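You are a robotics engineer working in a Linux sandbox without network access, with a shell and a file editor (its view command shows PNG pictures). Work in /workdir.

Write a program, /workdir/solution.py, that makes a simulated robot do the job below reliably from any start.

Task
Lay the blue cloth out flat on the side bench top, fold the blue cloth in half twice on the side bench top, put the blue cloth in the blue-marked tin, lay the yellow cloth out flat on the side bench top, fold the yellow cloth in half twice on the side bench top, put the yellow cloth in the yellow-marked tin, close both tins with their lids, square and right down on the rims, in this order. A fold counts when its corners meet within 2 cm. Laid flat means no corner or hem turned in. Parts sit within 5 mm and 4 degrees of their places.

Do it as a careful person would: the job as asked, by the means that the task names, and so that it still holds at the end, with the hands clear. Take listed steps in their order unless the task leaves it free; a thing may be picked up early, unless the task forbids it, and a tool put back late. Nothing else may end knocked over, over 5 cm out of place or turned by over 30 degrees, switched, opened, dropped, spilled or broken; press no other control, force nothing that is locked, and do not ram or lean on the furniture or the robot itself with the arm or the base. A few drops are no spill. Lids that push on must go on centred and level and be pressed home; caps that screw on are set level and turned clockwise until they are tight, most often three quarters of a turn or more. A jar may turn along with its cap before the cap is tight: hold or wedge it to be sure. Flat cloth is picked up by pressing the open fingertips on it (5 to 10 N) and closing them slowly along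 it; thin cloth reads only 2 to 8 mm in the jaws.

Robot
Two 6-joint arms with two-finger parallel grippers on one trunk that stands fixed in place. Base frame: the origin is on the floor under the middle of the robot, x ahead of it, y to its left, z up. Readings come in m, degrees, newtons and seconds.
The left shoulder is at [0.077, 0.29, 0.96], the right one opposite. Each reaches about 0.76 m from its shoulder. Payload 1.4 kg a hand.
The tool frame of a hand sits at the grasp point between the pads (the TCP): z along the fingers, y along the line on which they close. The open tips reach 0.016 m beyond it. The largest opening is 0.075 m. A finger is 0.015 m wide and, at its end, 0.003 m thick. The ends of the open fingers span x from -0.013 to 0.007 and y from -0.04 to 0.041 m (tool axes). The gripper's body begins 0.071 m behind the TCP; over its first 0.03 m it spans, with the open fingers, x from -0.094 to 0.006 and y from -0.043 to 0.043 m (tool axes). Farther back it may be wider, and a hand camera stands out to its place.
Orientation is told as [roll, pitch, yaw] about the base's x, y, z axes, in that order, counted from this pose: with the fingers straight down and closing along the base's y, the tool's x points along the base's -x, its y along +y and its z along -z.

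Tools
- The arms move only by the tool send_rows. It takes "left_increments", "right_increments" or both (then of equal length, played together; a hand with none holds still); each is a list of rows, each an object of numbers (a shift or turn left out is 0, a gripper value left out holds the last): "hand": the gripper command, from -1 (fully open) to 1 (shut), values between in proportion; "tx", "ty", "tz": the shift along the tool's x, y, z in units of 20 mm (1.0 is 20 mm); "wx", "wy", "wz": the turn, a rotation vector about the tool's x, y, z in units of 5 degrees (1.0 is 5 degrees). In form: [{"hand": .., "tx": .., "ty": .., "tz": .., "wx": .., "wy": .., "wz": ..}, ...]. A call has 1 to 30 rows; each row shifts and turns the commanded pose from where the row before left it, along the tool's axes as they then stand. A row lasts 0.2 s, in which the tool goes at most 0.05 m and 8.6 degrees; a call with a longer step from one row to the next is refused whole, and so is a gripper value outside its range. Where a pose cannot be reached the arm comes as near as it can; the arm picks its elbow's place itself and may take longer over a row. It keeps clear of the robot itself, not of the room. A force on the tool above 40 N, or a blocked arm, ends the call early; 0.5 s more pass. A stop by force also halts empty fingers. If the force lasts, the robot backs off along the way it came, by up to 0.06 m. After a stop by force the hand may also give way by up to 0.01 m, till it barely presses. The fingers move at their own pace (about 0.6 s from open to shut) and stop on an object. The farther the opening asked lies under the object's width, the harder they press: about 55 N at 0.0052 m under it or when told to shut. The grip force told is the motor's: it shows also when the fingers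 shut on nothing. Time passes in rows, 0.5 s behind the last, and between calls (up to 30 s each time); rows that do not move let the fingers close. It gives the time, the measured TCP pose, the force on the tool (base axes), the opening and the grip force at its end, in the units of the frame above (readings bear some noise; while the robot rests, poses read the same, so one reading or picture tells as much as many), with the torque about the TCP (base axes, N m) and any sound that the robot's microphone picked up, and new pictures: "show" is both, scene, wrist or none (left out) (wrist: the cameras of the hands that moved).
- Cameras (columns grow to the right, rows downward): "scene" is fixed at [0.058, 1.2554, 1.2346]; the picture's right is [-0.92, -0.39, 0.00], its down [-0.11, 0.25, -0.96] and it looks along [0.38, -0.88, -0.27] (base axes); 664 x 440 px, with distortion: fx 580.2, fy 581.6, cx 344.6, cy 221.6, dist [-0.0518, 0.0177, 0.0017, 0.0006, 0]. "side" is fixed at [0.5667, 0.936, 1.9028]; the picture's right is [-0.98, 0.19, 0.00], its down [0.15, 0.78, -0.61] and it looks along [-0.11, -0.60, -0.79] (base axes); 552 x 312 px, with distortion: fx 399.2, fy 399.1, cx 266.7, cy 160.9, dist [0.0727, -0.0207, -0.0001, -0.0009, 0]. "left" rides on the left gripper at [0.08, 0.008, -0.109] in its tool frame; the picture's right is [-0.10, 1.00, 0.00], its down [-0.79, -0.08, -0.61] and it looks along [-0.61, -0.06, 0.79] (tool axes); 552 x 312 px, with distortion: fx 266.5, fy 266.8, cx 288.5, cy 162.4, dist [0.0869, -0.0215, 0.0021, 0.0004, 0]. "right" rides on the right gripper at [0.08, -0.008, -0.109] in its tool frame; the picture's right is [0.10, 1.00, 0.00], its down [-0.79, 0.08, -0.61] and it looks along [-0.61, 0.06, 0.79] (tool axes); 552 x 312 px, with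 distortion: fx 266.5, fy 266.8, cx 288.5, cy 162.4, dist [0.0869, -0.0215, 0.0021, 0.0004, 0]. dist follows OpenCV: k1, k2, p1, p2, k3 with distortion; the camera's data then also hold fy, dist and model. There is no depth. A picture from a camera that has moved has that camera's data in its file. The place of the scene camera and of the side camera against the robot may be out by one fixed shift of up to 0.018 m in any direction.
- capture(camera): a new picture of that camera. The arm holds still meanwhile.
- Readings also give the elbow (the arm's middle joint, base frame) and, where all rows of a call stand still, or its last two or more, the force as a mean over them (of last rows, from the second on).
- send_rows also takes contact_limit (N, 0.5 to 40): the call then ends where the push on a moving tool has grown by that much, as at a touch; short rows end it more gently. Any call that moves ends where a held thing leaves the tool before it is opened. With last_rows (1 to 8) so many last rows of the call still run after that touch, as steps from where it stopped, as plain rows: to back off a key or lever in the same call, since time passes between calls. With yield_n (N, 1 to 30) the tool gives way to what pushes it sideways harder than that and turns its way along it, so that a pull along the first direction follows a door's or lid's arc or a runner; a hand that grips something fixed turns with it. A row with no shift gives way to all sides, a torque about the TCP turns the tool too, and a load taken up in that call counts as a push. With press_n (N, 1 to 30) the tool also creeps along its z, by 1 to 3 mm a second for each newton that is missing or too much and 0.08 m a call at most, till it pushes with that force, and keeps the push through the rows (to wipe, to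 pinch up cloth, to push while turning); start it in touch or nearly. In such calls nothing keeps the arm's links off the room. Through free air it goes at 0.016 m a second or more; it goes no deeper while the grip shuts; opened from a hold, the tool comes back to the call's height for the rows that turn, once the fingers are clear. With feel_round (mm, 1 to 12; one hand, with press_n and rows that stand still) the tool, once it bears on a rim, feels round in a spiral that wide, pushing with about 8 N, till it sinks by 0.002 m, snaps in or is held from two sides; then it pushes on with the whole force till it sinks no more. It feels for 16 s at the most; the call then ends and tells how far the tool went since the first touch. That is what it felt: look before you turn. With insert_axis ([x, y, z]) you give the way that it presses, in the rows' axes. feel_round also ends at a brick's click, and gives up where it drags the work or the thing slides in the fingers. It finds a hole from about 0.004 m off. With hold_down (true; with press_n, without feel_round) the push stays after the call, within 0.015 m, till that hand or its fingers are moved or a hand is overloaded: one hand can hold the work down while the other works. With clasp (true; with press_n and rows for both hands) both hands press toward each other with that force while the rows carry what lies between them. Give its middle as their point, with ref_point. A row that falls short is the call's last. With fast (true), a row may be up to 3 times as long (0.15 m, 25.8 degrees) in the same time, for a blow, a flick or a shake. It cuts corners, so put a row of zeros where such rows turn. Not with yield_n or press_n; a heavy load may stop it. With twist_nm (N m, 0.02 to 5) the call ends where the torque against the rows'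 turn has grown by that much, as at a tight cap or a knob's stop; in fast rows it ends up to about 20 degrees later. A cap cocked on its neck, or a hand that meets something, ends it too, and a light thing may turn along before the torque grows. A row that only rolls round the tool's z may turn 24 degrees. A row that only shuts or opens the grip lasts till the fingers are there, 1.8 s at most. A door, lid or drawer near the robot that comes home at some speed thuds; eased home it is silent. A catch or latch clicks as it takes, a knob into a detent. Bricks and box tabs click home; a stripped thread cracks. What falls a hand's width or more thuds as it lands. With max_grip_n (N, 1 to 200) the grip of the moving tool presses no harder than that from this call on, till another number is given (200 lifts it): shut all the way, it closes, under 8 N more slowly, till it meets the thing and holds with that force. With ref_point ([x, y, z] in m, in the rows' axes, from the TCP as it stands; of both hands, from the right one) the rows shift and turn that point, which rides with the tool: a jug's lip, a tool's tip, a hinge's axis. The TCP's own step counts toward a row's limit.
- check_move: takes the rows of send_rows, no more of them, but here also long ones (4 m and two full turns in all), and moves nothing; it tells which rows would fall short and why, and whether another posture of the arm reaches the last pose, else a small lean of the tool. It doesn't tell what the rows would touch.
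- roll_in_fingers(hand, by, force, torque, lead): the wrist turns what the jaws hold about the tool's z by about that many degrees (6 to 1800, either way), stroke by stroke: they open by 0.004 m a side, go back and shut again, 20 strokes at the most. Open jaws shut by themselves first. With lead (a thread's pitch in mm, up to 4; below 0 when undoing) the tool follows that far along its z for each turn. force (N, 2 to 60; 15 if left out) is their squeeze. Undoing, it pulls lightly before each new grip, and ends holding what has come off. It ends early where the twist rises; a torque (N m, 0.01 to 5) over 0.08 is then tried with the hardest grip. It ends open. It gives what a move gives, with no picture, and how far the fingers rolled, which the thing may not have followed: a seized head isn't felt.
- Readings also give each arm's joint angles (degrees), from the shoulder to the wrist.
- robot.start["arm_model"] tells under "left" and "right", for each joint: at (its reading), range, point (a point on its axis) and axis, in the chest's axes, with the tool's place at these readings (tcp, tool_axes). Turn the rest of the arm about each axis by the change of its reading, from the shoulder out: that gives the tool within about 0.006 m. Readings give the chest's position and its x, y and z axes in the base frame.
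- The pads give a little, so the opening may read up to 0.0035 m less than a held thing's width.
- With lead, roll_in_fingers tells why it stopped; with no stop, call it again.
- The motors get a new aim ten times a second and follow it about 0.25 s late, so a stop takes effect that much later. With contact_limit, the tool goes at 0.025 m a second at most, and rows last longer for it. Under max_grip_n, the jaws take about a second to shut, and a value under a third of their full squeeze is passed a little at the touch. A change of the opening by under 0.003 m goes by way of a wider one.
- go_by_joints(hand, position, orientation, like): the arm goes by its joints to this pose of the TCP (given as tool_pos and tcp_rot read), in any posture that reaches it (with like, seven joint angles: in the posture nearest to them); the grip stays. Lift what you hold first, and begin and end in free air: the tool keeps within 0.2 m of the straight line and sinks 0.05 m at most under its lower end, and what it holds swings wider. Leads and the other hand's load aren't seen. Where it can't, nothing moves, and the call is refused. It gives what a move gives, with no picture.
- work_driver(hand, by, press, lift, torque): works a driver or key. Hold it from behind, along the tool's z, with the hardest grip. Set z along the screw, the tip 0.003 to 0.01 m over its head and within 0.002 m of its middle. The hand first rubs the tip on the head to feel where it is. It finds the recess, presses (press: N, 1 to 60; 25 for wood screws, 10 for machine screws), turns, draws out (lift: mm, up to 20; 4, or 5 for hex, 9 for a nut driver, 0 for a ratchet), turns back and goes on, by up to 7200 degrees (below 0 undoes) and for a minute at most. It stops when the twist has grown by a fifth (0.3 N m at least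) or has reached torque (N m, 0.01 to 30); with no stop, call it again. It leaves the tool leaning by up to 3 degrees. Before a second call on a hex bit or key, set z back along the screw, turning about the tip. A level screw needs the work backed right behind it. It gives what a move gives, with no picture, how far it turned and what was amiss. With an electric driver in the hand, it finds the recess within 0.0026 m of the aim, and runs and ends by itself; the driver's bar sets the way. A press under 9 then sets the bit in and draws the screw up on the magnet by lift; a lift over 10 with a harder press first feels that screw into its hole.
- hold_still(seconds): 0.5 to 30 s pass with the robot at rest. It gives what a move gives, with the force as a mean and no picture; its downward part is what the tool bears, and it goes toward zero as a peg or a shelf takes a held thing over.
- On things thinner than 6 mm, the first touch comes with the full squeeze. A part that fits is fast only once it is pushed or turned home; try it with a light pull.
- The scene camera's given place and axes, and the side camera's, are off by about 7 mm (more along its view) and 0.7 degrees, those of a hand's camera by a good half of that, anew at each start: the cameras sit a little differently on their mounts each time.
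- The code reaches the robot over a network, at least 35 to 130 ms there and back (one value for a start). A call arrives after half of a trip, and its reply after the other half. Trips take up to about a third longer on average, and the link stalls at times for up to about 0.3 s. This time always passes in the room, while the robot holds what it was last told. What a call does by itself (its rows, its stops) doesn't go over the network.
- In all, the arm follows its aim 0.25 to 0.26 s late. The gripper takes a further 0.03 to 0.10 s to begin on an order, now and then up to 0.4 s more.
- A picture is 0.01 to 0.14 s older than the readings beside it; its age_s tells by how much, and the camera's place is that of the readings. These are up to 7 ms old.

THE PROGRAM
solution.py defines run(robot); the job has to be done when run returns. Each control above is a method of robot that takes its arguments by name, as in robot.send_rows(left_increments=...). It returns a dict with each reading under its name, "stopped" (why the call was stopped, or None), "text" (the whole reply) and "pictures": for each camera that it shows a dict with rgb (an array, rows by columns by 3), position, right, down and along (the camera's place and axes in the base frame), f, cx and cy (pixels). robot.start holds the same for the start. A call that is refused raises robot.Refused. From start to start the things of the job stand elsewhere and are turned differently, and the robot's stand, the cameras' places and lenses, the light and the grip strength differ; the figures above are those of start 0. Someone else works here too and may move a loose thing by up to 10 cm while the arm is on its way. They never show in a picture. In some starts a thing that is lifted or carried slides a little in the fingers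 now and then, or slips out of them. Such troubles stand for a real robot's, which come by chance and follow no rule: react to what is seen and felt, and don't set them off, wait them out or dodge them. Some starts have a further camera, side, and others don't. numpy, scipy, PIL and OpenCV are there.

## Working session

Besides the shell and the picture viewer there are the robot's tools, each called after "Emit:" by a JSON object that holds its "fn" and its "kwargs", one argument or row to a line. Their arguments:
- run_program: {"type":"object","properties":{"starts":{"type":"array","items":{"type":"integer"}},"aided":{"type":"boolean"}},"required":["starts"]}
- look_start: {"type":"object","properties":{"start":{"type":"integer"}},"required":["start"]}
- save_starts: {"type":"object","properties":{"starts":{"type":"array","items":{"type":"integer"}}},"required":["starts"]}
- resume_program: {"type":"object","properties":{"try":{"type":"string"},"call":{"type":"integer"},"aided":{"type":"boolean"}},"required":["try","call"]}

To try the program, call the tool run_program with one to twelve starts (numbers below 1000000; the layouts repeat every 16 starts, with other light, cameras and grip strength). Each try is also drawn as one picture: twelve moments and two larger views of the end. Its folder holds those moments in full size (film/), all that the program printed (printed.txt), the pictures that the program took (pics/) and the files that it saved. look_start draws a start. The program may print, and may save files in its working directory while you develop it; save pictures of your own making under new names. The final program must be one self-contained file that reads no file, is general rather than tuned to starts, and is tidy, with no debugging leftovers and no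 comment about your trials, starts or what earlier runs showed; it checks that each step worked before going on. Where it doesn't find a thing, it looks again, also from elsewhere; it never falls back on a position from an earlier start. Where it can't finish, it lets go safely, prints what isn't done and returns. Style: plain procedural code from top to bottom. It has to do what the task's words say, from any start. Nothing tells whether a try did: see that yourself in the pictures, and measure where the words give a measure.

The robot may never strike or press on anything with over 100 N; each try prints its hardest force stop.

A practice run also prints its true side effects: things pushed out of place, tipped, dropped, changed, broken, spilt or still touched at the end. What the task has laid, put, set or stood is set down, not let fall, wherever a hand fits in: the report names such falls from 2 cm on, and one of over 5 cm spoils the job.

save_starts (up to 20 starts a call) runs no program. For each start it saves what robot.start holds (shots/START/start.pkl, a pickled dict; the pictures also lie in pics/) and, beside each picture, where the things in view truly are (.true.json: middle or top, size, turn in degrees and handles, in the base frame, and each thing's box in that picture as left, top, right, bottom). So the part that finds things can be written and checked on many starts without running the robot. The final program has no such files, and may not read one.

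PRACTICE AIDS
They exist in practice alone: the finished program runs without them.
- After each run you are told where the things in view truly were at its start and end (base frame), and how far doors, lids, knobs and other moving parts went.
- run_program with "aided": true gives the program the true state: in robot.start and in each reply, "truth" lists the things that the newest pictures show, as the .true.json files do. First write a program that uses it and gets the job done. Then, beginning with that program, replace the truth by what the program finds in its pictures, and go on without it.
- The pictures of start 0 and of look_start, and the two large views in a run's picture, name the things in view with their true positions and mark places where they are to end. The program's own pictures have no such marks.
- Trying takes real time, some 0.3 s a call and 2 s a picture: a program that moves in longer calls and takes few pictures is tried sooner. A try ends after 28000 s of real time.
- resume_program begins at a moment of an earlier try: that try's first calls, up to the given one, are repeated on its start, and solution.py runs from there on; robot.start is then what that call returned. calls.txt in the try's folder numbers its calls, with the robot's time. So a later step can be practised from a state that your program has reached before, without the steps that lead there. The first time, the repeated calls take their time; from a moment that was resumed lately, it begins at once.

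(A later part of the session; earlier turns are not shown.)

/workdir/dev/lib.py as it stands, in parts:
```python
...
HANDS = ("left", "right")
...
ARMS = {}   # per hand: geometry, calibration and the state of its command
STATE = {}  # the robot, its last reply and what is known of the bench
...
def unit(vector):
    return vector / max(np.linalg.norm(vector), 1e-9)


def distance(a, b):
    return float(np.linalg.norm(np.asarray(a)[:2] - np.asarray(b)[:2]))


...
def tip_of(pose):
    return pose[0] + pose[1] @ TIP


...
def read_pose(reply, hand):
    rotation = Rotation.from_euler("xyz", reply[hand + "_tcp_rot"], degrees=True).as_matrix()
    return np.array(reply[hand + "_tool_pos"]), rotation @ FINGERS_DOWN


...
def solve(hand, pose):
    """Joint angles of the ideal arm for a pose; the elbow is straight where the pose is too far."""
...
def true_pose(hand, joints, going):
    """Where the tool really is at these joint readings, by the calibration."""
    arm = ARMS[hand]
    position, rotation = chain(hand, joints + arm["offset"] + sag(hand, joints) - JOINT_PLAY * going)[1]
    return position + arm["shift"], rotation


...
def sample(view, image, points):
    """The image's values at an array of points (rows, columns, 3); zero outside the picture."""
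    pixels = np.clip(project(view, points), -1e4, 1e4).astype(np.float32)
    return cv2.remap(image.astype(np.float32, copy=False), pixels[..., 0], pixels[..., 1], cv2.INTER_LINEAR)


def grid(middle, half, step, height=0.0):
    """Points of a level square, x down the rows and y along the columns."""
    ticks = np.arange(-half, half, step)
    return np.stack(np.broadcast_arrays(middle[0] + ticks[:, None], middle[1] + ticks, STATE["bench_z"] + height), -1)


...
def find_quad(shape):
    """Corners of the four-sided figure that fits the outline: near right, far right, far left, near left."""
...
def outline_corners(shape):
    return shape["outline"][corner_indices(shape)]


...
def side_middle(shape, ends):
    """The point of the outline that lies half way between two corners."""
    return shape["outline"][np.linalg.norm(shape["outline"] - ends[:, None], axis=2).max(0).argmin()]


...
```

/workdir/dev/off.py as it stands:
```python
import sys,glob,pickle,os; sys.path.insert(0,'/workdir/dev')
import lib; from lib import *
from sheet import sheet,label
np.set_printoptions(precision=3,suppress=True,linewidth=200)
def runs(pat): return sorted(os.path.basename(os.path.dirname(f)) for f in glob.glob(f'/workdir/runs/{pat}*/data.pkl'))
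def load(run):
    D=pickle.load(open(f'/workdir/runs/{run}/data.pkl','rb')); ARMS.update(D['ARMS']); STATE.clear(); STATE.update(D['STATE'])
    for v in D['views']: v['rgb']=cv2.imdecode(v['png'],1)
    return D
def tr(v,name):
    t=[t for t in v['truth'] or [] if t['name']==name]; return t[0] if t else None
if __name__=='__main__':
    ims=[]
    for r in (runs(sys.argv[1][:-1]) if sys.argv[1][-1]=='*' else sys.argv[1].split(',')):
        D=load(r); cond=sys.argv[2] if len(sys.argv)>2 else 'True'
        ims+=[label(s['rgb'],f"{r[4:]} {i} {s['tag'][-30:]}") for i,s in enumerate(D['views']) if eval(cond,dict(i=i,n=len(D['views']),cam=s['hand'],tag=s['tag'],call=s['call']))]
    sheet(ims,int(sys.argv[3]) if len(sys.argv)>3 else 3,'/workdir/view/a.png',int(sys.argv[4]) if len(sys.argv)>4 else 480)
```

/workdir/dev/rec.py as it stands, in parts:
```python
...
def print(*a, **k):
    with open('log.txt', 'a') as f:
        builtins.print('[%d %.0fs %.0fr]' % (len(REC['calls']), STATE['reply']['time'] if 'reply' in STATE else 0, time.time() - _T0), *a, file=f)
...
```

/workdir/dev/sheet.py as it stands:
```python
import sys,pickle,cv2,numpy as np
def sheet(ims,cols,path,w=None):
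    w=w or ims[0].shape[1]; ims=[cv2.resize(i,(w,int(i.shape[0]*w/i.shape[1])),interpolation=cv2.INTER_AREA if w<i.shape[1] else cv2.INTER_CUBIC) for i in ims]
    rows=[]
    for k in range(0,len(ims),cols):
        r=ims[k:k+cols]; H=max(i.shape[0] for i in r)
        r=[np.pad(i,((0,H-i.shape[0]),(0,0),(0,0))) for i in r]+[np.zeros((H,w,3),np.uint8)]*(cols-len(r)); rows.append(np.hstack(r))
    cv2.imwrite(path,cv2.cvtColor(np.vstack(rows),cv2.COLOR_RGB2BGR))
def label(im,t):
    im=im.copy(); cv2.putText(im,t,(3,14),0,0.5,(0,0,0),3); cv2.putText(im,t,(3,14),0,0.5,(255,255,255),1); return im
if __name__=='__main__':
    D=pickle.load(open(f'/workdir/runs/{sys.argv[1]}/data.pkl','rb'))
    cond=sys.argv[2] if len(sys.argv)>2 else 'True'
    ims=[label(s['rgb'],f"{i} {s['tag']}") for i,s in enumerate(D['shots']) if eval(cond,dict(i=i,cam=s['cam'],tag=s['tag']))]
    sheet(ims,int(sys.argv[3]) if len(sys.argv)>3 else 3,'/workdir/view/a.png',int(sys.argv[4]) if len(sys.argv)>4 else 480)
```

```bash
cd /workdir/dev; ./O 082 1 3 5 8 10 12 20 23 25 27 29 31
```

```text
== 1 COLOUR blue |84 S31 P-/7 r1.7 l2.0 L
136 S92 z[1 1 1 2] w33 a[104 141 90 103] g[5 8 2 8] str str
172 S100 z[1 1 1 2] w-1 a[110 122 94 105] g[2 5 2 1] l1.7 r2.0
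   fold1 pairs 17 [331,233,1]+[16,-5,2] 10 [342,-12,6]+[8,-5,-3] |215 S51 E 1 [121 247] fill 0.97 l2.5 LB 0 264 NOTE track [0 0] [1 1]
   drawn all 23 at [343,126] [[-6,7,1],[-4,-11,15],[3,2,10],[8,3,3]] |263 S26 E 2 [122 123] fill 0.95 E corner s1.00 d18 r26 r3.1 LB 0 264
   stowed all 28 at [350,-107] [[-2,1,8],[-15,-8,13],[5,4,24],[11,2,11]] in tin? 0 [True, True, True] E 2 [128 129] fill 0.91 E corner s1.00 d6 r14 |344 S25 l0.0 l2.0 |384 S39 P+/12 r2.0 l2.5 L |432 S57 P-/4 r1.7 l0.0 l0.0 l2.0 L
510 S95 z[1 1 1 1] w10 a[170 142 99 104] g[14 5 2 2] comb0
551 S95 z[1 1 2 1] w8 a[165 135 96 106] g[10 1 1 0] comb0
589 S96 z[1 1 1 1] w11 a[171 117 95 110] g[11 2 2 1] str str
629 S99 z[1 1 1 1] w-2 a[115 109 107 102] g[4 1 0 1] l1.7 r2.0
   fold1 pairs 2 [329,232,1]+[2,-1,0] 4 [340,-12,1]+[1,-4,0] |669 S51 E 1 [122 247] fill 0.97 l3.1 LB 0 264 NOTE track [1 1] [0 0]
   drawn all 11 at [340,131] [[-1,3,2],[-1,1,1],[0,-3,11],[1,-1,11]] |716 S27 E 2 [123 124] fill 0.96 E corner s1.00 d6 r19 r2.5 LB 0 264
   stowed all 12 at [327,-124] [[2,1,6],[0,-6,5],[-3,2,14],[0,2,14]] in tin? 0 [True, True, True] E 2 [125 129] fill 0.93 E corner s0.99 d12 r16 COLOUR yellow
== 3 COLOUR blue |81 S36 P-/6 r7.0 l2.3 L
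127 S96 z[1 1 7 1] w12 a[93 138 98 112] g[2 7 1 1] CUTR str
158 S100 z[1 1 8 1] w0 a[88 126 95 102] g[1 4 1 1] l2.0 r1.7
   fold1 pairs 5 [334,198,1]+[-5,-2,0] 9 [342,-44,5]+[-5,-6,4] |196 S52 E 1 [124 247] fill 0.99 l2.3 LB 0 264 NOTE track [3 -0] [1 3]
   drawn all 22 at [342,95] [[-3,4,1],[4,-13,11],[6,8,5],[-6,1,1]] |244 S27 E 2 [125 127] fill 0.95 E corner s0.79 d20 r17 r6.7 LB 0 264
   stowed all 30 at [350,-135] [[2,0,5],[-2,-3,21],[1,3,35],[-1,0,5]] in tin? 0 [True, True, True] E 2 [141 144] fill 0.85 E corner s0.88 d18 r13 |332 S25 l1.7 |363 S38 P+/12 r2.0 l2.0 L |422 S56 P-/4 r2.0 l2.0 L
467 S91 z[5 1 1 1] w28 a[103 152 97 125] g[1 6 5 5] str str
508 S95 z[3 1 1 1] w11 a[108 120 94 108] g[2 6 2 3] str
534 S98 z[3 1 1 1] w1 a[100 165 96 119] g[0 7 1 2] l2.0 r2.0
   fold1 pairs 2 [334,194,1]+[1,-2,0] 12 [335,-51,6]+[11,0,-5] |574 S49 E 1 [129 250] fill 0.94 l6.4 LB 0 264 NOTE track [3 -1] [2 7]
   drawn all 23 at [338,95] [[1,2,5],[-3,7,1],[-1,5,1],[2,-14,8]] |626 S27 E 2 [123 127] fill 0.96 E corner s1.00 d21 r13 r2.9 LB 0 264
   stowed all 23 at [365,-138] [[0,4,6],[-5,-12,5],[0,4,5],[4,5,18]] in tin? 0 [True, True, True] E 2 [129 138] fill 0.85 E corner s0.41 d4 r36 COLOUR yellow |692 S39 l2.3 |725 S37 P-/10 r1.7 l0.0 l0.0 l1.4 L |798 S50 P+/5 r1.7 l2.0 CUTR
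== 5 COLOUR blue |81 S32 P-/7 r2.0 l1.7 L |129 S72 P-/5 r1.7 l1.8 L |172 S71 P+/3 r1.8 l2.0 L
218 S91 z[1 18 2 4] w45 a[116 105 92 104] g[8 2 6 3] str str
262 S99 z[1 3 1 5] w4 a[123 110 87 105] g[4 3 1 1] l1.8 r1.7
   fold1 pairs 3 [337,185,1]+[-2,0,2] 11 [341,-62,1]+[-4,9,4] |301 S51 E 1 [123 249] fill 0.96 l3.2 LB 0 264 NOTE track [1 1] [0 2]
   drawn all 12 at [341,86] [[2,-5,10],[-1,-1,11],[0,4,2],[-1,2,1]] |349 S27 E 2 [123 124] fill 0.97 E corner s1.00 d6 r14 r2.9 LB 0 264
   stowed all 19 at [269,-154] [[-2,-1,20],[0,4,15],[3,6,13],[-2,-10,5]] in tin? 0 [True, True, True] E 2 [127 128] fill 0.93 E corner s1.00 d11 r28 COLOUR yellow |412 S30 l2.6 |443 S47 P+/9 r2.0 l8.8 L |497 S63 P-/3 r2.1 l1.8 L
534 S95 z[1 2 1 5] w6 a[122 105 108 116] g[4 5 5 6] str str
571 S96 z[1 2 1 6] w6 a[117 110 106 114] g[4 3 3 5] l1.8 r2.0
   fold1 pairs 6 [333,183,4]+[4,4,-3] 3 [339,-58,3]+[-2,-1,-2] |613 S51 E 1 [126 251] fill 0.96 l2.3 LB 264 0 laid back pairs 7 [327,180,3]+[4,6,-2] 10 [328,-53,10]+[8,-4,-4] top 11 0.51 [342,-59,44]0.0 |655 S51 E 2 [125 250] fill 0.96 E 1 [125 250] fill 0.96 l8.1 LB 0 264 NOTE track [2 -1] [0 2]
   drawn all 22 at [335,84] [[-8,0,2],[2,-1,6],[12,-3,11],[-5,3,1]] |706 S27 E 2 [124 126] fill 0.97 E corner s0.77 d17 r18 r2.9 LB 0 264
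   stowed all 20 at [452,-174] [[-10,-1,5],[-3,3,9],[6,4,18],[7,-7,5]] in tin? 0 [True, True, True] E 2 [120 132] fill 0.92 E corner s0.74 d7 r68
== 8 COLOUR blue |81 S30 P-/12 r2.4 l1.6 L |137 S48 P+/4 r1.6 l1.6 L
185 S93 z[5 1 1 5] w18 a[113 114 118 115] g[2 5 6 5] str str
225 S99 z[4 1 1 5] w2 a[100 118 114 122] g[0 3 2 2] l7.6 r1.6
   fold1 pairs 14 [336,168,4]+[14,-3,2] 19 [334,-75,3]+[18,-4,3] |264 S52 E 1 [120 247] fill 0.96 l2.4 LB 0 264 NOTE track [3 1] [1 12]
   drawn all 23 at [353,74] [[-10,7,2],[-2,-5,6],[9,-2,13],[3,1,7]] |312 S27 E 2 [119 127] fill 0.96 E corner s0.73 d15 r13 r8.0 LB 0 264
   stowed all 28 at [270,-139] [[1,0,5],[-10,-2,14],[8,2,32],[1,1,22]] in tin? 0 [True, True, True] E 2 [136 143] fill 0.82 E corner s1.00 d16 r16 |398 S23 l1.6 |426 S45 P-/11 r2.0 l2.4 L |470 S61 P+/9 r2.0 l1.6 L
516 S80 z[7 0 5 11] w67 a[117 101 157 161] g[6 7 25 14] P-/5 r1.2 l2.0 L
556 S95 z[7 1 1 15] w18 a[108 83 177 107] g[0 5 11 6] comb2
592 S93 z[11 1 1 14] w21 a[117 77 103 165] g[6 2 3 8] str str
637 S97 z[8 1 1 13] w4 a[109 87 98 115] g[3 1 3 4] l1.6 r2.4
   fold1 pairs 4 [338,165,1]+[-4,0,0] 6 [335,-81,1]+[0,4,4] |679 S48 E 1 [123 244] fill 0.98 l3.2 LB 0 264 NOTE track [1 -1] [1 3]
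   drawn all 25 at [340,61] [[4,-10,18],[-2,-2,15],[-1,7,1],[0,5,1]] |727 S27 E 2 [120 122] fill 0.98 E corner s0.99 d16 r16 r3.2 LB 0 264
   stowed all 30 at [250,-173] [[4,-10,29],[-5,-1,17],[-1,8,5],[2,2,5]] in tin? 0 [True, True, True] E 2 [122 133] fill 0.97 E corner s0.56 d11 r189
== 10 COLOUR blue |81 S28 P-/12 r2.1 l7.3 L |136 S52 P+/5 l1.9 r1.7 L
184 S93 z[1 1 22 1] w15 a[116 141 138 99] g[3 4 3 0] str str
226 S99 z[1 1 20 1] w2 a[110 122 119 100] g[2 2 4 1] l1.9 r1.7
   fold1 pairs 7 [329,180,1]+[5,-5,0] 1 [342,-66,1]+[1,1,0] |270 S49 E 1 [122 245] fill 0.96 l2.9 LB 0 264 NOTE track [4 -0] [2 4]
   drawn all 15 at [340,81] [[-3,4,3],[1,-2,1],[0,-6,14],[3,3,8]] |318 S26 E 2 [122 122] fill 0.97 E corner s1.00 d7 r18 r7.3 LB 0 264
   stowed all 17 at [291,-161] [[2,5,7],[3,-5,5],[-9,-4,17],[3,5,8]] in tin? 0 [True, True, True] E 2 [130 134] fill 0.92 E corner s1.00 d8 r13 COLOUR yellow |381 S26 l8.8 |408 S40 P-/10 r1.9 l1.9 L |447 S64 P+/3 r1.9 l0.0 l2.1 L
518 S96 z[1 1 1 4] w12 a[97 131 102 121] g[0 4 7 3] str str
557 S98 z[1 1 1 4] w3 a[163 120 100 99] g[0 2 5 1] str
583 S98 z[1 1 1 4] w4 a[96 110 108 106] g[2 3 4 1] l1.9 r1.7
   fold1 pairs 7 [332,184,5]+[2,6,-4] 10 [337,-62,1]+[7,7,0] |620 S51 E 1 [128 255] fill 0.97 l2.1 LB 0 264 NOTE track [1 -1] [2 4]
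   drawn all 22 at [341,90] [[3,7,9],[0,-15,6],[-1,6,1],[-2,1,2]] |670 S26 E 2 [123 123] fill 0.99 E corner s0.61 d15 r25 r2.7 LB 0 264
   stowed all 24 at [480,-152] [[5,8,15],[-8,-12,11],[6,1,5],[-2,4,8]] in tin? 0 [True, True, True] E 2 [128 128] fill 0.90 E corner s0.70 d12 r17
== 12 COLOUR blue |84 S44 P-/2 r2.0 l2.0 L
134 S93 z[1 1 1 2] w29 a[94 168 92 111] g[0 10 4 2] comb1
175 S98 z[1 1 2 1] w19 a[124 100 98 95] g[6 3 3 0] str str
215 S100 z[1 1 1 1] w-1 a[102 101 105 96] g[1 0 2 0] l2.3 r2.0
   fold1 pairs 6 [335,191,1]+[-6,1,1] 2 [333,-56,1]+[-1,2,0] |256 S51 E 1 [122 245] fill 0.98 l3.1 LB 0 264 NOTE track [2 1] [-4 -3]
   drawn all 18 at [327,82] [[-1,-5,12],[3,6,14],[-7,-3,2],[5,3,1]] |305 S26 E 2 [119 125] fill 0.96 E corner s0.65 d5 r20 r6.6 LB 0 264
   stowed all 20 at [293,-142] [[3,2,19],[5,3,21],[-5,-5,6],[-3,0,5]] in tin? 0 [True, True, True] E 2 [133 141] fill 0.90 E corner s1.00 d6 r21 COLOUR yellow |371 S34 l2.0 |399 S28 P-/12 r2.0 l2.0 L |452 S46 P+/4 r0.0 r7.0 l0.0 l2.0 L |527 S78 w82 a[103 169 106 144] g[13 8 17 13] P-/3 r2.0 l2.0 L
576 S94 z[1 1 1 1] w32 a[105 167 109 173] g[7 10 6 15] comb3
615 S97 z[1 1 1 1] w17 a[106 173 108 129] g[6 13 3 7] comb1
656 S98 z[1 1 1 1] w14 a[155 101 160 107] g[10 5 8 7] str str
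696 S99 z[1 1 1 1] w-1 a[135 105 130 108] g[5 3 4 3] l1.6 r0.0
735 S87 z[1 1 1 1] E 1 [223 243] fill 0.96 w32 a[137 108 138 102] g[4 6 5 3] str str
777 S99 z[1 1 1 1] w3 a[119 110 123 108] g[5 4 5 4] l2.3 r2.0
   fold1 pairs 7 [331,187,5]+[6,-4,-2] 12 [334,-52,1]+[6,-10,0]
== 20 COLOUR yellow |84 S27 l1.9 |111 S41 P+/6 r1.6 l1.9 L
160 S94 z[1 2 1 3] w48 a[114 141 174 95] g[6 7 22 6] no stance to comb 144 no stance to comb 98 comb2
200 S94 z[1 2 2 10] w12 a[96 108 107 104] g[5 4 4 9] str str
240 S100 z[1 2 1 7] w-1 a[108 109 96 116] g[1 2 2 3] l0.0 r0.0
280 S94 z[1 2 1 6] E 1 [234 249] fill 0.95 w28 a[105 115 121 100] g[5 1 6 4] str str
323 S100 z[1 2 1 6] w-1 a[110 109 108 97] g[1 2 4 1] l1.4 r1.8
   fold1 pairs 18 [339,235,9]+[13,11,-6] 12 [332,-12,1]+[7,10,0] |361 S50 E 1 [125 258] fill 0.94 l2.1 LB 0 264 NOTE track [3 -1] [1 4]
   drawn all 73 at [339,127] [[3,14,14],[-14,-46,5],[15,22,3],[-4,10,5]] |409 S29 E 2 [123 155] fill 0.90 E 1 [123 155] fill 0.90 P+/12 l1.9 r1.8 L |463 S35 P-/10 l2.1 r0.0 r3.0 L |527 S41 P-/5 l1.6 r1.3 L
567 S94 z[2 1 1 8] w13 a[108 111 91 148] g[5 9 5 7] no stance str
595 S95 z[3 1 1 8] w11 a[102 103 100 158] g[4 9 6 6] no stance str
623 S96 z[4 1 1 8] w9 a[109 106 90 168] g[4 9 6 5] l0.0 r1.8
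659 S87 z[2 1 1 3] E 1 [223 245] fill 0.94 w38 a[111 118 94 121] g[3 10 5 5] no stance str CUTR P+/3 CUTR r1.8 l1.9 L
723 S95 z[1 1 1 9] w8 a[110 125 91 114] g[4 8 2 4] str str
765 S100 z[1 1 1 8] w1 a[113 106 102 111] g[3 5 2 2] l1.8 r1.8
   fold1 pairs 2 [331,234,1]+[1,2,0] 5 [333,-7,4]+[5,-1,0]
== 23 COLOUR yellow |81 S37 l8.6 |109 S36 P-/11 r1.4 l1.8 |154 S47 P+/4 r0.0 r1.8 l2.4 CUTR CUTR CUTR |216 S46 P+/5 r2.4 l0.0 l8.6 L |274 S48 l1.9 |305 S42 P+/10 r1.8 l2.2 L |355 S56 P-/9 r2.0 l2.0 L
403 S89 z[5 9 9 22] w21 a[117 105 107 109] g[1 17 1 6] str str
445 S95 z[5 12 7 10] w5 a[103 107 110 130] g[0 10 0 5] l1.7 r1.3
   fold1 pairs 27 [332,186,11]+[20,16,-10] 12 [332,-51,6]+[5,10,-3] |490 S50 E 1 [125 255] fill 0.94 l1.8 LB 249 15 laid back pairs 26 [333,188,11]+[19,16,-10] 14 [331,-46,10]+[1,12,-8] top 24 0.5 [346,-58,45]0.0 |530 S50 E 2 [127 251] fill 0.92 E 1 [127 251] fill 0.92 l2.3 LB 0 264 NOTE track [1 1] [1 -4]
   drawn all 41 at [336,94] [[-4,15,1],[-7,-6,2],[19,11,1],[-8,-19,2]] |579 S27 E 2 [132 138] fill 0.85 E corner s1.00 d1 r94 r2.2 LB 188 76 CUTF laid back all 33 at [325,62] [[-2,17,1],[-7,-15,1],[15,4,1],[-6,-6,3]] top 27 0.27 [364,109,47]0.0 |636 S27 E 2 [126 135] fill 0.92 E corner s1.00 d23 r20 r6.7 LB 260 4 laid back all 31 at [328,40] [[6,10,1],[-8,-17,6],[10,0,1],[-8,7,7]] top 35 0.26 [338,82,47]0.0 |689 S26 E 2 [128 130] fill 0.92 E corner s0.92 d2 r15 r6.8 LB 0 264
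   stowed all 32 at [477,-157] [[13,3,5],[-15,-10,9],[8,-5,5],[-6,12,7]] in tin? 0 [True, True, True] E 2 [126 129] fill 0.95 E corner s0.95 d3 r16
== 25 COLOUR yellow |81 S38 l2.8 |114 S45 P-/10 r2.0 l2.4 L |157 S37 P+/10 l2.2 r1.7 L |208 S47 P+/4 l2.4 r0.0 r1.8 L |266 S54 P+/3 l2.0 r0.0 r1.7 L
324 S82 z[5 1 7 3] w77 a[159 106 101 103] g[25 0 2 8] P+/2 l2.0 r1.5 L
367 S91 z[7 1 11 3] w13 a[139 115 98 99] g[3 5 1 1] str str
405 S96 z[3 1 6 3] w3 a[138 86 105 97] g[2 4 1 1] l1.8 r1.8
   fold1 pairs 16 [351,112,11]+[-7,-11,-10] 10 [337,-131,5]+[3,-9,-4] |445 S51 E 1 [124 261] fill 0.94 l2.1 LB 0 264 NOTE track [1 1] [-3 5]
   drawn all 35 at [356,23] [[1,13,4],[0,-1,6],[11,-16,20],[-12,3,1]] |493 S28 E 2 [121 135] fill 0.94 E corner s0.70 d3 r82 r7.4 LB 264 0 laid back all 36 at [358,16] [[11,11,1],[-7,-1,10],[7,-12,28],[-12,2,1]] top 28 0.27 [373,25,48]0.0 |545 S27 E 2 [124 134] fill 0.89 E corner s0.69 d21 r103 r3.2 LB 0 264
   stowed all 39 at [531,-212] [[4,12,5],[-4,-7,13],[13,-2,35],[-12,-2,5]] in tin? 0 [True, True, True] E 2 [125 128] fill 0.89 E corner s0.95 d8 r100 |624 S17 l2.0 |656 S30 l2.0 |684 S33 P+/12 r0.0 r2.2 l2.0 L
== 27 COLOUR yellow |81 S27 l2.7 |108 S35 P-/10 r2.3 l2.7 L |159 S48 P+/6 l1.9 r6.8 L
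203 S89 z[1 1 10 5] w28 a[115 63 121 100] g[2 0 1 2] str str
243 S98 z[1 1 4 7] w0 a[120 93 121 94] g[2 0 1 2] l1.9 r1.9
   fold1 pairs 9 [330,60,1]+[4,-8,0] 9 [333,-183,5]+[2,-8,-4] |285 S51 E 1 [123 250] fill 0.96 |298 S51 E 2 [124 251] fill 0.96 E 1 [124 251] fill 0.96 |311 S51 E 2 [123 250] fill 0.97 E 1 [123 250] fill 0.97 |324 S51 E 2 [121 251] fill 0.96 E 1 [121 251] fill 0.96 |337 S51 E 2 [121 250] fill 0.96 E 1 [121 250] fill 0.96 |350 S51 E 2 [123 251] fill 0.97 E 1 [123 251] fill 0.97 |363 S51 E 2 [123 251] fill 0.96 E 1 [123 251] fill 0.96 |376 S51 E 2 [123 251] fill 0.96 E 1 [123 251] fill 0.96 |389 S51 E 2 [121 251] fill 0.97 E 1 [121 251] fill 0.97 |402 S51 E 2 [123 249] fill 0.96 E 1 [123 249] fill 0.96 |415 S51 E 2 [122 251] fill 0.97 E 1 [122 251] fill 0.97 |428 S51 E 2 [122 251] fill 0.96 E 1 [122 251] fill 0.96 |441 S51 E 2 [123 250] fill 0.96 E 1 [123 250] fill 0.96 |454 S51 E 2 [125 251] fill 0.96 E 1 [125 251] fill 0.96 |467 S51 E 2 [121 250] fill 0.97 E 1 [121 250] fill 0.97 |480 S51 E 2 [123 252] fill 0.97 E 1 [123 252] fill 0.97 |493 S51 E 2 [123 251] fill 0.95 E 1 [123 251] fill 0.95 |506 S51 E 2 [123 251] fill 0.96 E 1 [123 251] fill 0.96 |519 S51 E 2 [123 252] fill 0.96 E 1 [123 252] fill 0.96 |532 S51 E 2 [124 251] fill 0.96 E 1 [124 251] fill 0.96 |545 S51 E 2 [123 251] fill 0.97 E 1 [123 251] fill 0.97 |558 S51 E 2 [122 250] fill 0.96 E 1 [122 250] fill 0.96 |571 S51 E 2 [124 251] fill 0.95 E 1 [124 251] fill 0.95 |584 S51 E 2 [126 251] fill 0.97 E 1 [126 251] fill 0.97 |597 S51 E 2 [124 251] fill 0.96 E 1 [124 251] fill 0.96
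== 29 COLOUR yellow |81 S39 l1.7 |110 S46 P-/5 l6.5 r1.9 L |159 S56 P+/7 l2.1 r1.9 L
202 S94 z[1 3 1 1] w36 a[109 120 127 179] g[2 6 10 27] comb3
242 S98 z[1 3 1 1] w8 a[116 115 132 103] g[0 5 10 6] str str
280 S100 z[1 3 4 1] w-5 a[102 93 116 103] g[2 3 3 3] l1.9 r6.7
   fold1 pairs 8 [335,46,1]+[7,3,0] 8 [330,-198,1]+[8,1,0] |320 S51 E 1 [124 255] fill 0.97 |333 S51 E 2 [127 256] fill 0.97 E 1 [127 256] fill 0.97 |346 S51 E 2 [126 255] fill 0.97 E 1 [126 255] fill 0.97 |359 S51 E 2 [128 254] fill 0.97 E 1 [128 254] fill 0.97 |372 S51 E 2 [126 258] fill 0.96 E 1 [126 258] fill 0.96 |385 S51 E 2 [127 254] fill 0.97 E 1 [127 254] fill 0.97 |398 S51 E 2 [126 255] fill 0.96 E 1 [126 255] fill 0.96 |411 S51 E 2 [126 255] fill 0.96 E 1 [126 255] fill 0.96 |424 S51 E 2 [126 254] fill 0.96 E 1 [126 254] fill 0.96 |437 S51 E 2 [127 258] fill 0.96 E 1 [127 258] fill 0.96 |450 S51 E 2 [127 255] fill 0.96 E 1 [127 255] fill 0.96 |463 S51 E 2 [126 250] fill 0.98 E 1 [126 250] fill 0.98 |476 S51 E 2 [127 255] fill 0.96 E 1 [127 255] fill 0.96 |489 S51 E 2 [129 255] fill 0.95 E 1 [129 255] fill 0.95 |502 S51 E 2 [124 255] fill 0.96 E 1 [124 255] fill 0.96 |515 S51 E 2 [129 255] fill 0.96 E 1 [129 255] fill 0.96 |528 S51 E 2 [127 256] fill 0.95 E 1 [127 256] fill 0.95 |541 S51 E 2 [128 255] fill 0.96 E 1 [128 255] fill 0.96 |554 S51 E 2 [124 256] fill 0.95 E 1 [124 256] fill 0.95 |567 S51 E 2 [125 259] fill 0.96 E 1 [125 259] fill 0.96 |580 S51 E 2 [129 253] fill 0.96 E 1 [129 253] fill 0.96 |593 S51 E 2 [129 257] fill 0.97 E 1 [129 257] fill 0.97 |606 S51 E 2 [126 254] fill 0.97 E 1 [126 254] fill 0.97 |619 S51 E 2 [125 255] fill 0.96 E 1 [125 255] fill 0.96
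== 31 COLOUR yellow |81 S32 l1.8 |110 S41 P+/10 l0.0 l2.1 r2.4 L |172 S44 P+/8 r1.8 l1.5 L
226 S84 z[1 23 1 2] w62 a[115 115 162 117] g[9 14 20 10] P+/6 l1.8 r1.8 L
271 S86 z[1 21 1 1] w72 a[135 135 173 123] g[10 11 26 12] P-/3 r2.4 l1.8 L
313 S91 z[1 9 1 26] w33 a[125 104 178 88] g[5 5 22 10] comb2
350 S94 z[1 9 1 25] w19 a[102 90 98 173] g[6 3 3 21] comb3
391 S96 z[1 9 1 24] w12 a[99 104 103 103] g[3 4 2 17] str str
433 S97 z[1 6 1 12] w1 a[110 102 111 97] g[1 2 1 6] l1.8 r1.8
   fold1 pairs 16 [333,157,19]+[0,-5,-15] 13 [338,-88,4]+[12,-3,-3] |473 S49 E 1 [125 255] fill 0.96 l2.7 LB 0 264 NOTE track [0 -0] [4 -5]
   drawn all 13 at [340,55] [[2,-2,11],[3,-2,14],[-1,-1,2],[-3,4,9]] |520 S27 E 2 [124 125] fill 0.99 E corner s1.00 d3 r16 r5.1 LB 0 264
   stowed all 10 at [487,-148] [[-2,0,9],[3,-1,15],[1,-1,5],[-1,1,7]] in tin? 0 [True, True, True] E 2 [121 142] fill 0.87 E corner s1.00 d17 r24 COLOUR blue |587 S46 P-/13 r8.1 l2.1 L |633 S71 P+/1 l0.0 l1.8 r1.8 L
692 S92 z[3 1 1 13] w23 a[143 72 122 104] g[4 6 8 6] str str
732 S98 z[2 2 1 9] w-2 a[110 89 104 96] g[1 0 0 1] l1.8 r1.8
   fold1 pairs 21 [353,195,1]+[-19,-9,0] 9 [342,-53,1]+[-8,-4,0]
```

```bash
cd /workdir/dev; cat > t_s.py <<'E'
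from off import *
X=[]
for r in sum([runs(p) for p in sys.argv[1].split(',')],[]):
    D=pickle.load(open(f'/workdir/runs/{r}/data.pkl','rb')); V=D['views']; ARMS.update(D['ARMS']); STATE.update(D['STATE']); C=D['calls']
    if 'fix' not in D['STATE']: continue
    R,tt=STATE['fix']
    for v in V:
        t=v['colour'] and tr(v,v['colour']+' cloth')
        if not t: continue
        c=np.array(t['own_corners'])-[0,0,.73]; c[:,:2]=c[:,:2]@R.T+tt
        if v['tag']=='state': f=c; k0=v['call']
        if v['tag']!='fold1': continue
        sh=pickle.load(open(f'/workdir/runs/{r}/mark_{k0+1+D.get("base",0)}.pkl','rb'))['STATE']['shape']; oc=outline_corners(sh); q=find_quad(sh)
        idx=[np.linalg.norm(f[:,:2]-p,axis=1).argmin() for p in oc]; fx=np.median(oc-f[idx,:2],axis=0)
        K=[k for k in range(k0,v['call']) if C[k]['name']=='send_rows' and C[k]['by'][-2]=='shut_on']
        s=r[1:3]+':'+r[9:]
        for h,(n,fa) in zip(HANDS,((3,2),(0,1))):
            N,F=f[idx[n]],f[idx[fa]]; u=unit(F-N)[:2]; mid=(N+F)[:2]/2+fx
            tips=[tip_of(true_pose(h,solve(h,read_pose(C[k]['out'],h)),0))[:2] for k in (K[0],K[-1])]
            d=(c[idx[n]]-c[idx[fa]])*1e3; plan=(side_middle(sh,oc[[n,fa]])-mid)@u*1e3; a=(tips[0]-mid)@u*1e3; b=(tips[1]-tips[0])@u*1e3; g=C[K[-1]]['out'][h+'_finger_gap']*1e3
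            s+=' | %s %3.0f,%3.0f plan%2.0f at%2.0f mv%2.0f len%.0f z%.0f/%.0f'%(h[0],d[0],d[1],plan,a,b,distance(N,F)*1e3,N[2]*1e3,F[2]*1e3)+(' W' if g>5 else '')
            X.append([d[0],plan,a,b,distance(N,F)*1e3,N[2]*1e3,F[2]*1e3,((q[n]+q[fa])/2-mid)@u*1e3,g])
        if r[:3]>='082': print(s)
X=np.array(X); print(np.corrcoef(X.T)[0].round(2)); A=np.c_[np.ones(len(X)),X[:,2:4],X[:,7]]; x=np.linalg.lstsq(A,X[:,0],rcond=None)[0]; print(x,(A@x-X[:,0]).std(),X.std(0))
o=np.argsort(X[:,2]); print(' '.join('%.0f:%.0f'%(a,b) for a,b in X[o][:,[2,0]]))
E
python3 t_s.py 079,080,082
```

```text
82:1 | l  16, -5 plan 2 at-3 mv 4 len245 z2/1 | r   8, -5 plan-2 at-7 mv-0 len246 z1/1
82:1 | l  -2,  1 plan 2 at-1 mv-0 len244 z1/1 | r  -1,  4 plan-1 at-6 mv-1 len245 z1/1
82:10 | l  -5,  5 plan-5 at-8 mv 2 len244 z1/1 | r  -1, -1 plan 0 at-7 mv-3 len238 z1/20
82:10 | l  -2, -6 plan-1 at-4 mv 1 len245 z4/1 | r  -7, -7 plan 1 at-2 mv-2 len237 z1/1
82:12 | l  -6,  1 plan 0 at-5 mv 3 len246 z1/1 | r  -1,  2 plan-1 at-4 mv 2 len248 z1/1
82:12 | l  -6,  4 plan-0 at-3 mv 4 len245 z1/1 | r  -6, 10 plan-1 at-5 mv-1 len243 z1/1
82:20 | l -13,-11 plan 0 at-4 mv 4 len244 z6/1 | r  -7,-10 plan-0 at-4 mv 0 len242 z1/2
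82:20 | l  -1, -2 plan 1 at-3 mv 3 len245 z1/8 | r  -5,  1 plan-3 at-5 mv-0 len246 z1/1
82:23 | l -20,-16 plan 1 at 0 mv 1 len230 z12/7 | r  -5,-10 plan-1 at-4 mv-1 len238 z5/10
82:25 | l   7, 11 plan 2 at-2 mv 1 len239 z3/3 | r  -3,  9 plan-0 at-2 mv-0 len241 z1/6
82:27 | l  -4,  8 plan 1 at-8 mv 1 len240 z1/7 | r  -2,  8 plan-3 at-11 mv 6 len246 z1/4
82:29 | l  -7, -3 plan-1 at-4 mv 0 len245 z1/4 | r  -8, -1 plan 1 at-4 mv-1 len244 z1/3 W
82:3 | l  -5, -2 plan 0 at-2 mv 1 len243 z1/1 | r  -5, -6 plan 1 at-3 mv 1 len244 z8/1
82:3 | l  -1,  2 plan 1 at-5 mv 1 len243 z1/1 | r -11, -0 plan-0 at-6 mv-1 len244 z3/1
82:31 | l  -0,  5 plan-0 at-4 mv 3 len238 z12/1 | r -12,  3 plan 0 at-1 mv 2 len240 z1/6
82:31 | l -19, -9 plan 1 at-2 mv 1 len248 z2/2 | r  -8, -4 plan 1 at 0 mv 1 len237 z1/9
82:5 | l  -2,  0 plan 0 at-4 mv 5 len247 z1/5 | r  -4,  9 plan 0 at-3 mv-2 len241 z3/1
82:5 | l  -4, -4 plan-0 at-5 mv 3 len241 z1/6 | r   2,  1 plan-3 at-8 mv 1 len240 z2/1
82:8 | l  14, -3 plan 0 at-4 mv-2 len243 z5/4 W | r  18, -4 plan-2 at-8 mv-5 len245 z1/1
82:8 | l  -4, -0 plan 0 at-4 mv 1 len237 z1/13 | r  -0,  4 plan-3 at 1 mv-2 len235 z1/8
[ 1.   -0.17 -0.37 -0.06  0.24 -0.08 -0.17 -0.17  0.18]
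[-7.16  -0.935 -0.456 -0.271] 6.3948441024832325 [7.001 1.628 2.855 2.092 4.069 3.772 3.916 2.235 1.191]
-11:-2 -10:9 -8:18 -8:2 -8:-5 -8:-4 -7:4 -7:6 -7:8 -7:-1 -6:-4 -6:-2 -6:-8 -6:-8 -6:-1 -6:-11 -5:-5 -5:-9 -5:-4 -5:-4 -5:-6 -5:-11 -5:-1 -5:-6 -4:-5 -4:-1 -4:-7 -4:-2 -4:-13 -4:-4 -4:-0 -4:-5 -4:-7 -4:-6 -4:-1 -4:14 -4:-1 -4:-6 -4:-2 -4:-8 -4:-1 -3:-7 -3:-1 -3:-14 -3:-1 -3:-6 -3:16 -3:-5 -3:-8 -3:-16 -3:-4 -3:9 -2:-17 -2:-7 -2:-14 -2:-19 -2:-6 -2:-8 -2:-3 -2:-4 -2:7 -2:-5 -2:-6 -2:-3 -2:-7 -1:-2 -1:-6 -1:-12 -1:7 -1:-2 -1:-5 -0:-5 -0:-9 0:-6 0:-20 0:-7 0:-8 0:-8 1:-0 1:-7 1:-3 2:-0 4:-20 7:-14
```

```bash
cd /workdir/dev; cat > t_t.py <<'E'
from off import *
I=lambda v:','.join('%d'%round(x*1e3) for x in v)
rows=[]
for r in sum([runs(p) for p in sys.argv[1].split(',')],[]):
    D=pickle.load(open(f'/workdir/runs/{r}/data.pkl','rb')); V=D['views']; ARMS.update(D['ARMS']); STATE.update(D['STATE']); C=D['calls']; on=0
    if 'fix' not in D['STATE']: continue
    R,tt=STATE['fix']
    for v in V:
        t=v['colour'] and tr(v,v['colour']+' cloth')
        if not t: continue
        c=np.array(t['own_corners'])-[0,0,.73]; c[:,:2]=c[:,:2]@R.T+tt
        if v['tag']=='state' and not on: f=c
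        if v['tag']=='fold1':
            o=np.argsort(c[:,1])[:2]; top,bot=o[np.argsort(f[o,0])]; on=1; head=r[1:3]+':'+r[9:]+v['colour'][0]+' z%d'%(f[bot,2]*1e3); s=''; base=np.argsort(c[:,1])[2:]
        if not on: continue
        k=v['call']-1
        while C[k]['name']!='send_rows': k-=1
        o=C[k]['out']; tip=tip_of(true_pose('left',solve('left',read_pose(o,'left')),0))-[0,0,STATE['bench_z']]
        if v['tag']=='state': s=' b-t%d'%((c[top]-c[bot])[1]*1e3); k0=k
        if v['tag']=='pinched': s+=' cut%d g%.1f B%s T%s'%(sum(bool(x['out'].get('stopped')) for x in C[k0:k]),o['left_finger_gap']*1e3,I((c[bot]-tip)[1:]),I((c[top]-tip)[1:]))
        if v['tag']=='peeled': s+=' | g%.1f B%s T%s'%(o['left_finger_gap']*1e3,I((c[bot]-tip)[1:]),I((c[top]-tip)[1:]))
        if v['tag']=='off': s+=' | B%s T%s'%(I((c[bot]-c[base].mean(0))[1:]),I((c[top]-c[base].mean(0))[1:]))
        if v['tag']=='laid back': rows.append((-1,head+s+' BACK'))
        if v['tag']=='fold2': s+=' | B%s T%s'%(I((c[bot]-c[base].mean(0))[1:]),I((c[top]-c[base].mean(0))[1:])); on=0; rows.append(((c[bot]-c[top])[1],head+s))
for a,s in sorted(rows): print(s)
E
python3 t_t.py 079,080,082
```

```text
80:26y z11 b-t-24 cut1 g1.7 B15,-7 T1,-5 | g1.7 B-51,-72 T1,-4 BACK
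82:23y z10 b-t-10 cut0 g1.8 B-7,-4 T-2,24 | g1.8 B-65,-70 T5,26 BACK
82:5y z1 b-t0 cut0 g1.8 B-20,0 T-5,13 | g1.8 B-78,-63 T-3,15 BACK
79:39b z1 b-t-2 cut2 g1.5 B-11,-9 T-1,0 | g1.5 B-81,-70 T-1,0 | B-146,-2 T-28,15 | B-146,-2 T-13,15
82:20y z2 b-t-10 cut0 g1.9 B2,10 T0,5 | g1.9 B4,10 T2,6 | B-58,2 T-18,13 | B-60,1 T-2,9
79:19y z11 b-t-15 cut0 g2.0 B2,-1 T-1,29 | g2.0 B2,0 T4,29 | B-37,13 T0,6 | B-37,12 T1,5
82:23y z10 b-t-12 cut0 g2.2 B0,11 T12,15 | g2.2 B5,12 T14,20 | B-22,11 T2,-1 | B-21,0 T12,-1
80:53y z6 b-t0 cut0 g2.2 B2,13 T3,12 | g2.0 B4,12 T4,10 | B-30,10 T-3,15 | B-29,10 T-1,12
82:3b z1 b-t-6 cut0 g2.3 B1,5 T-10,7 | g2.3 B2,6 T-3,11 | B-19,13 T2,11 | B-17,11 T6,4
82:10y z1 b-t-6 cut0 g2.1 B1,-3 T0,16 | g2.1 B2,-4 T3,16 | B-20,6 T0,12 | B-19,5 T3,8
79:16y z1 b-t2 cut0 g2.1 B-5,4 T13,16 | g2.1 B-3,4 T23,11 | B-14,14 T6,5 | B-3,3 T18,0
82:25y z6 b-t8 cut0 g2.0 B-2,9 T-2,17 | g2.0 B0,9 T1,17 | B-32,24 T-14,3 | B-25,17 T-8,2
79:4b z1 b-t0 cut0 g2.4 B-5,19 T6,18 | g2.4 B-1,21 T11,18 | B-6,16 T17,15 | B-1,11 T16,20
80:6b z2 b-t-8 cut1 g2.1 B-6,21 T-4,28 | g2.1 B-6,22 T-2,28 | B-6,2 T11,-1 | B-5,1 T12,1
82:3b z1 b-t0 cut1 g2.0 B-10,12 T-2,33 | g2.0 B0,15 T10,32 | B-20,9 T-4,4 | B-20,7 T-4,4
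80:6b z1 b-t-4 cut0 g2.1 B-13,-1 T-10,37 | g2.1 B-13,0 T-5,39 | B-29,24 T-4,3 | B-19,11 T-4,2
80:28y z12 b-t-4 cut0 g2.1 B0,7 T-9,13 | g2.1 B1,8 T-6,18 | B-36,21 T-28,26 | B-26,7 T-11,11
79:7b z1 b-t1 cut0 g2.9 B-1,13 T-4,7 | g2.9 B0,13 T-3,8 | B-16,13 T-16,21 | B-13,9 T0,22
79:13y z5 b-t4 cut0 g2.0 B-3,9 T-2,8 | g2.0 B-1,8 T1,6 | B-25,18 T-11,12 | B-22,13 T-9,6
82:12b z1 b-t1 cut0 g3.1 B-1,0 T-5,3 | g3.1 B0,2 T-3,5 | B-19,18 T-5,18 | B-6,11 T6,13
80:24y z8 b-t3 cut0 g2.4 B1,0 T1,14 | g2.4 B2,1 T3,14 | B-18,22 T-3,18 | B-9,11 T3,11
82:1b z1 b-t-5 cut0 g2.5 B-10,0 T-7,0 | g2.5 B-9,1 T-6,2 | B-20,22 T-12,15 | B-14,13 T-3,8
80:26y z11 b-t-26 cut0 g2.5 B-5,-4 T-1,7 | g2.5 B-6,-3 T0,7 | B-44,23 T-34,33 | B-13,5 T-4,2
82:10b z20 b-t0 cut0 g2.9 B-3,-3 T-8,0 | g2.9 B-3,-2 T-8,1 | B-26,16 T-4,14 | B-6,12 T3,7
82:8b z8 b-t3 cut0 g3.2 B-1,8 T-5,0 | g3.2 B0,9 T-5,1 | B-16,17 T-13,19 | B-16,17 T-7,14
79:18y z4 b-t0 cut0 g2.3 B-1,8 T0,6 | g2.3 B1,8 T1,6 | B-16,15 T-16,20 | B-9,9 T-3,15
79:2b z1 b-t2 cut0 g3.1 B-13,-1 T-11,1 | g3.1 B-10,-2 T-6,2 | B-12,15 T-8,13 | B-7,6 T-2,9
80:15b z11 b-t1 cut0 g2.9 B-4,-3 T-7,3 | g2.9 B-3,-1 T-6,5 | B-14,17 T0,10 | B-2,12 T3,7
79:13b z2 b-t6 cut0 g3.1 B-3,0 T-6,5 | g3.1 B-2,1 T-5,6 | B-15,17 T-7,15 | B-6,13 T-2,12
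82:8b z1 b-t-3 cut0 g2.4 B-8,12 T0,3 | g2.4 B-5,13 T2,4 | B-12,6 T-18,10 | B-8,2 T-5,9
80:11b z1 b-t0 cut0 g3.1 B-10,1 T-14,6 | g3.1 B-9,2 T-12,7 | B-2,19 T7,12 | B8,7 T11,4
82:5y z1 b-t4 cut0 g2.9 B0,20 T0,25 | g2.7 B2,21 T2,25 | B-14,15 T-8,10 | B-5,10 T-3,5
82:5b z1 b-t9 cut0 g3.2 B0,0 T-5,2 | g3.2 B0,0 T-5,3 | B-9,12 T-6,13 | B-7,9 T-4,10
82:1b z1 b-t4 cut0 g3.1 B-5,-4 T-9,19 | g3.1 B-4,-3 T-2,21 | B-19,19 T-8,13 | B-5,10 T-3,10
80:9b z4 b-t20 cut0 g2.5 B7,-3 T10,11 | g2.5 B7,-3 T12,10 | B-14,21 T-14,15 | B-5,12 T-4,10
80:17y z1 b-t5 cut0 g3.2 B-2,-4 T-5,-1 | g3.2 B-1,-3 T-4,0 | B-7,16 T-2,15 | B6,11 T7,12
80:14b z1 b-t0 cut1 g3.4 B1,-2 T0,1 | g3.4 B-1,0 T-2,3 | B-26,16 T-22,15 | B-13,11 T-13,13
82:31y z6 b-t2 cut0 g2.7 B0,10 T0,9 | g2.7 B2,11 T2,9 | B-11,12 T-25,5 | B-2,10 T-3,6
```

```bash
cd /workdir/dev; cat > t_u.py <<'E'
from off import *
rows=[]
for r in sys.argv[1].split(','):
    D=load('082_start'+r); V=D['views']
    for i,v in enumerate(V):
        if v['tag'].endswith('second_fold/follow_edge'):
            a=[w for w in V[:i] if w['tag'].endswith('second_fold/scoop')][-1]; b=[w for w in V[i:] if 'corner_fault' in w['tag'] or 'survey' in w['tag']][:6][-1]
            t=tr(b,b['colour']+' cloth'); R,tt=STATE['fix']; c=np.array(t['own_corners'])[:,:2].mean(0)@R.T+tt
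            P=grid(c+[.055,-.055],.08,.0007,.008); o=np.dstack([sample(b,b['rgb'][...,k],P) for k in range(3)]).astype(np.uint8)
            f=lambda im:cv2.resize(im,(240,240),interpolation=cv2.INTER_CUBIC)
            rows+=[label(f(a['rgb'][0:180,200:380]),r),f(v['rgb'][0:180,220:400]),f(o)]
sheet(rows,6,'/workdir/view/a.png',240)
E
python3 t_u.py 3,10,20,25,1
```

```text
(no output)
```

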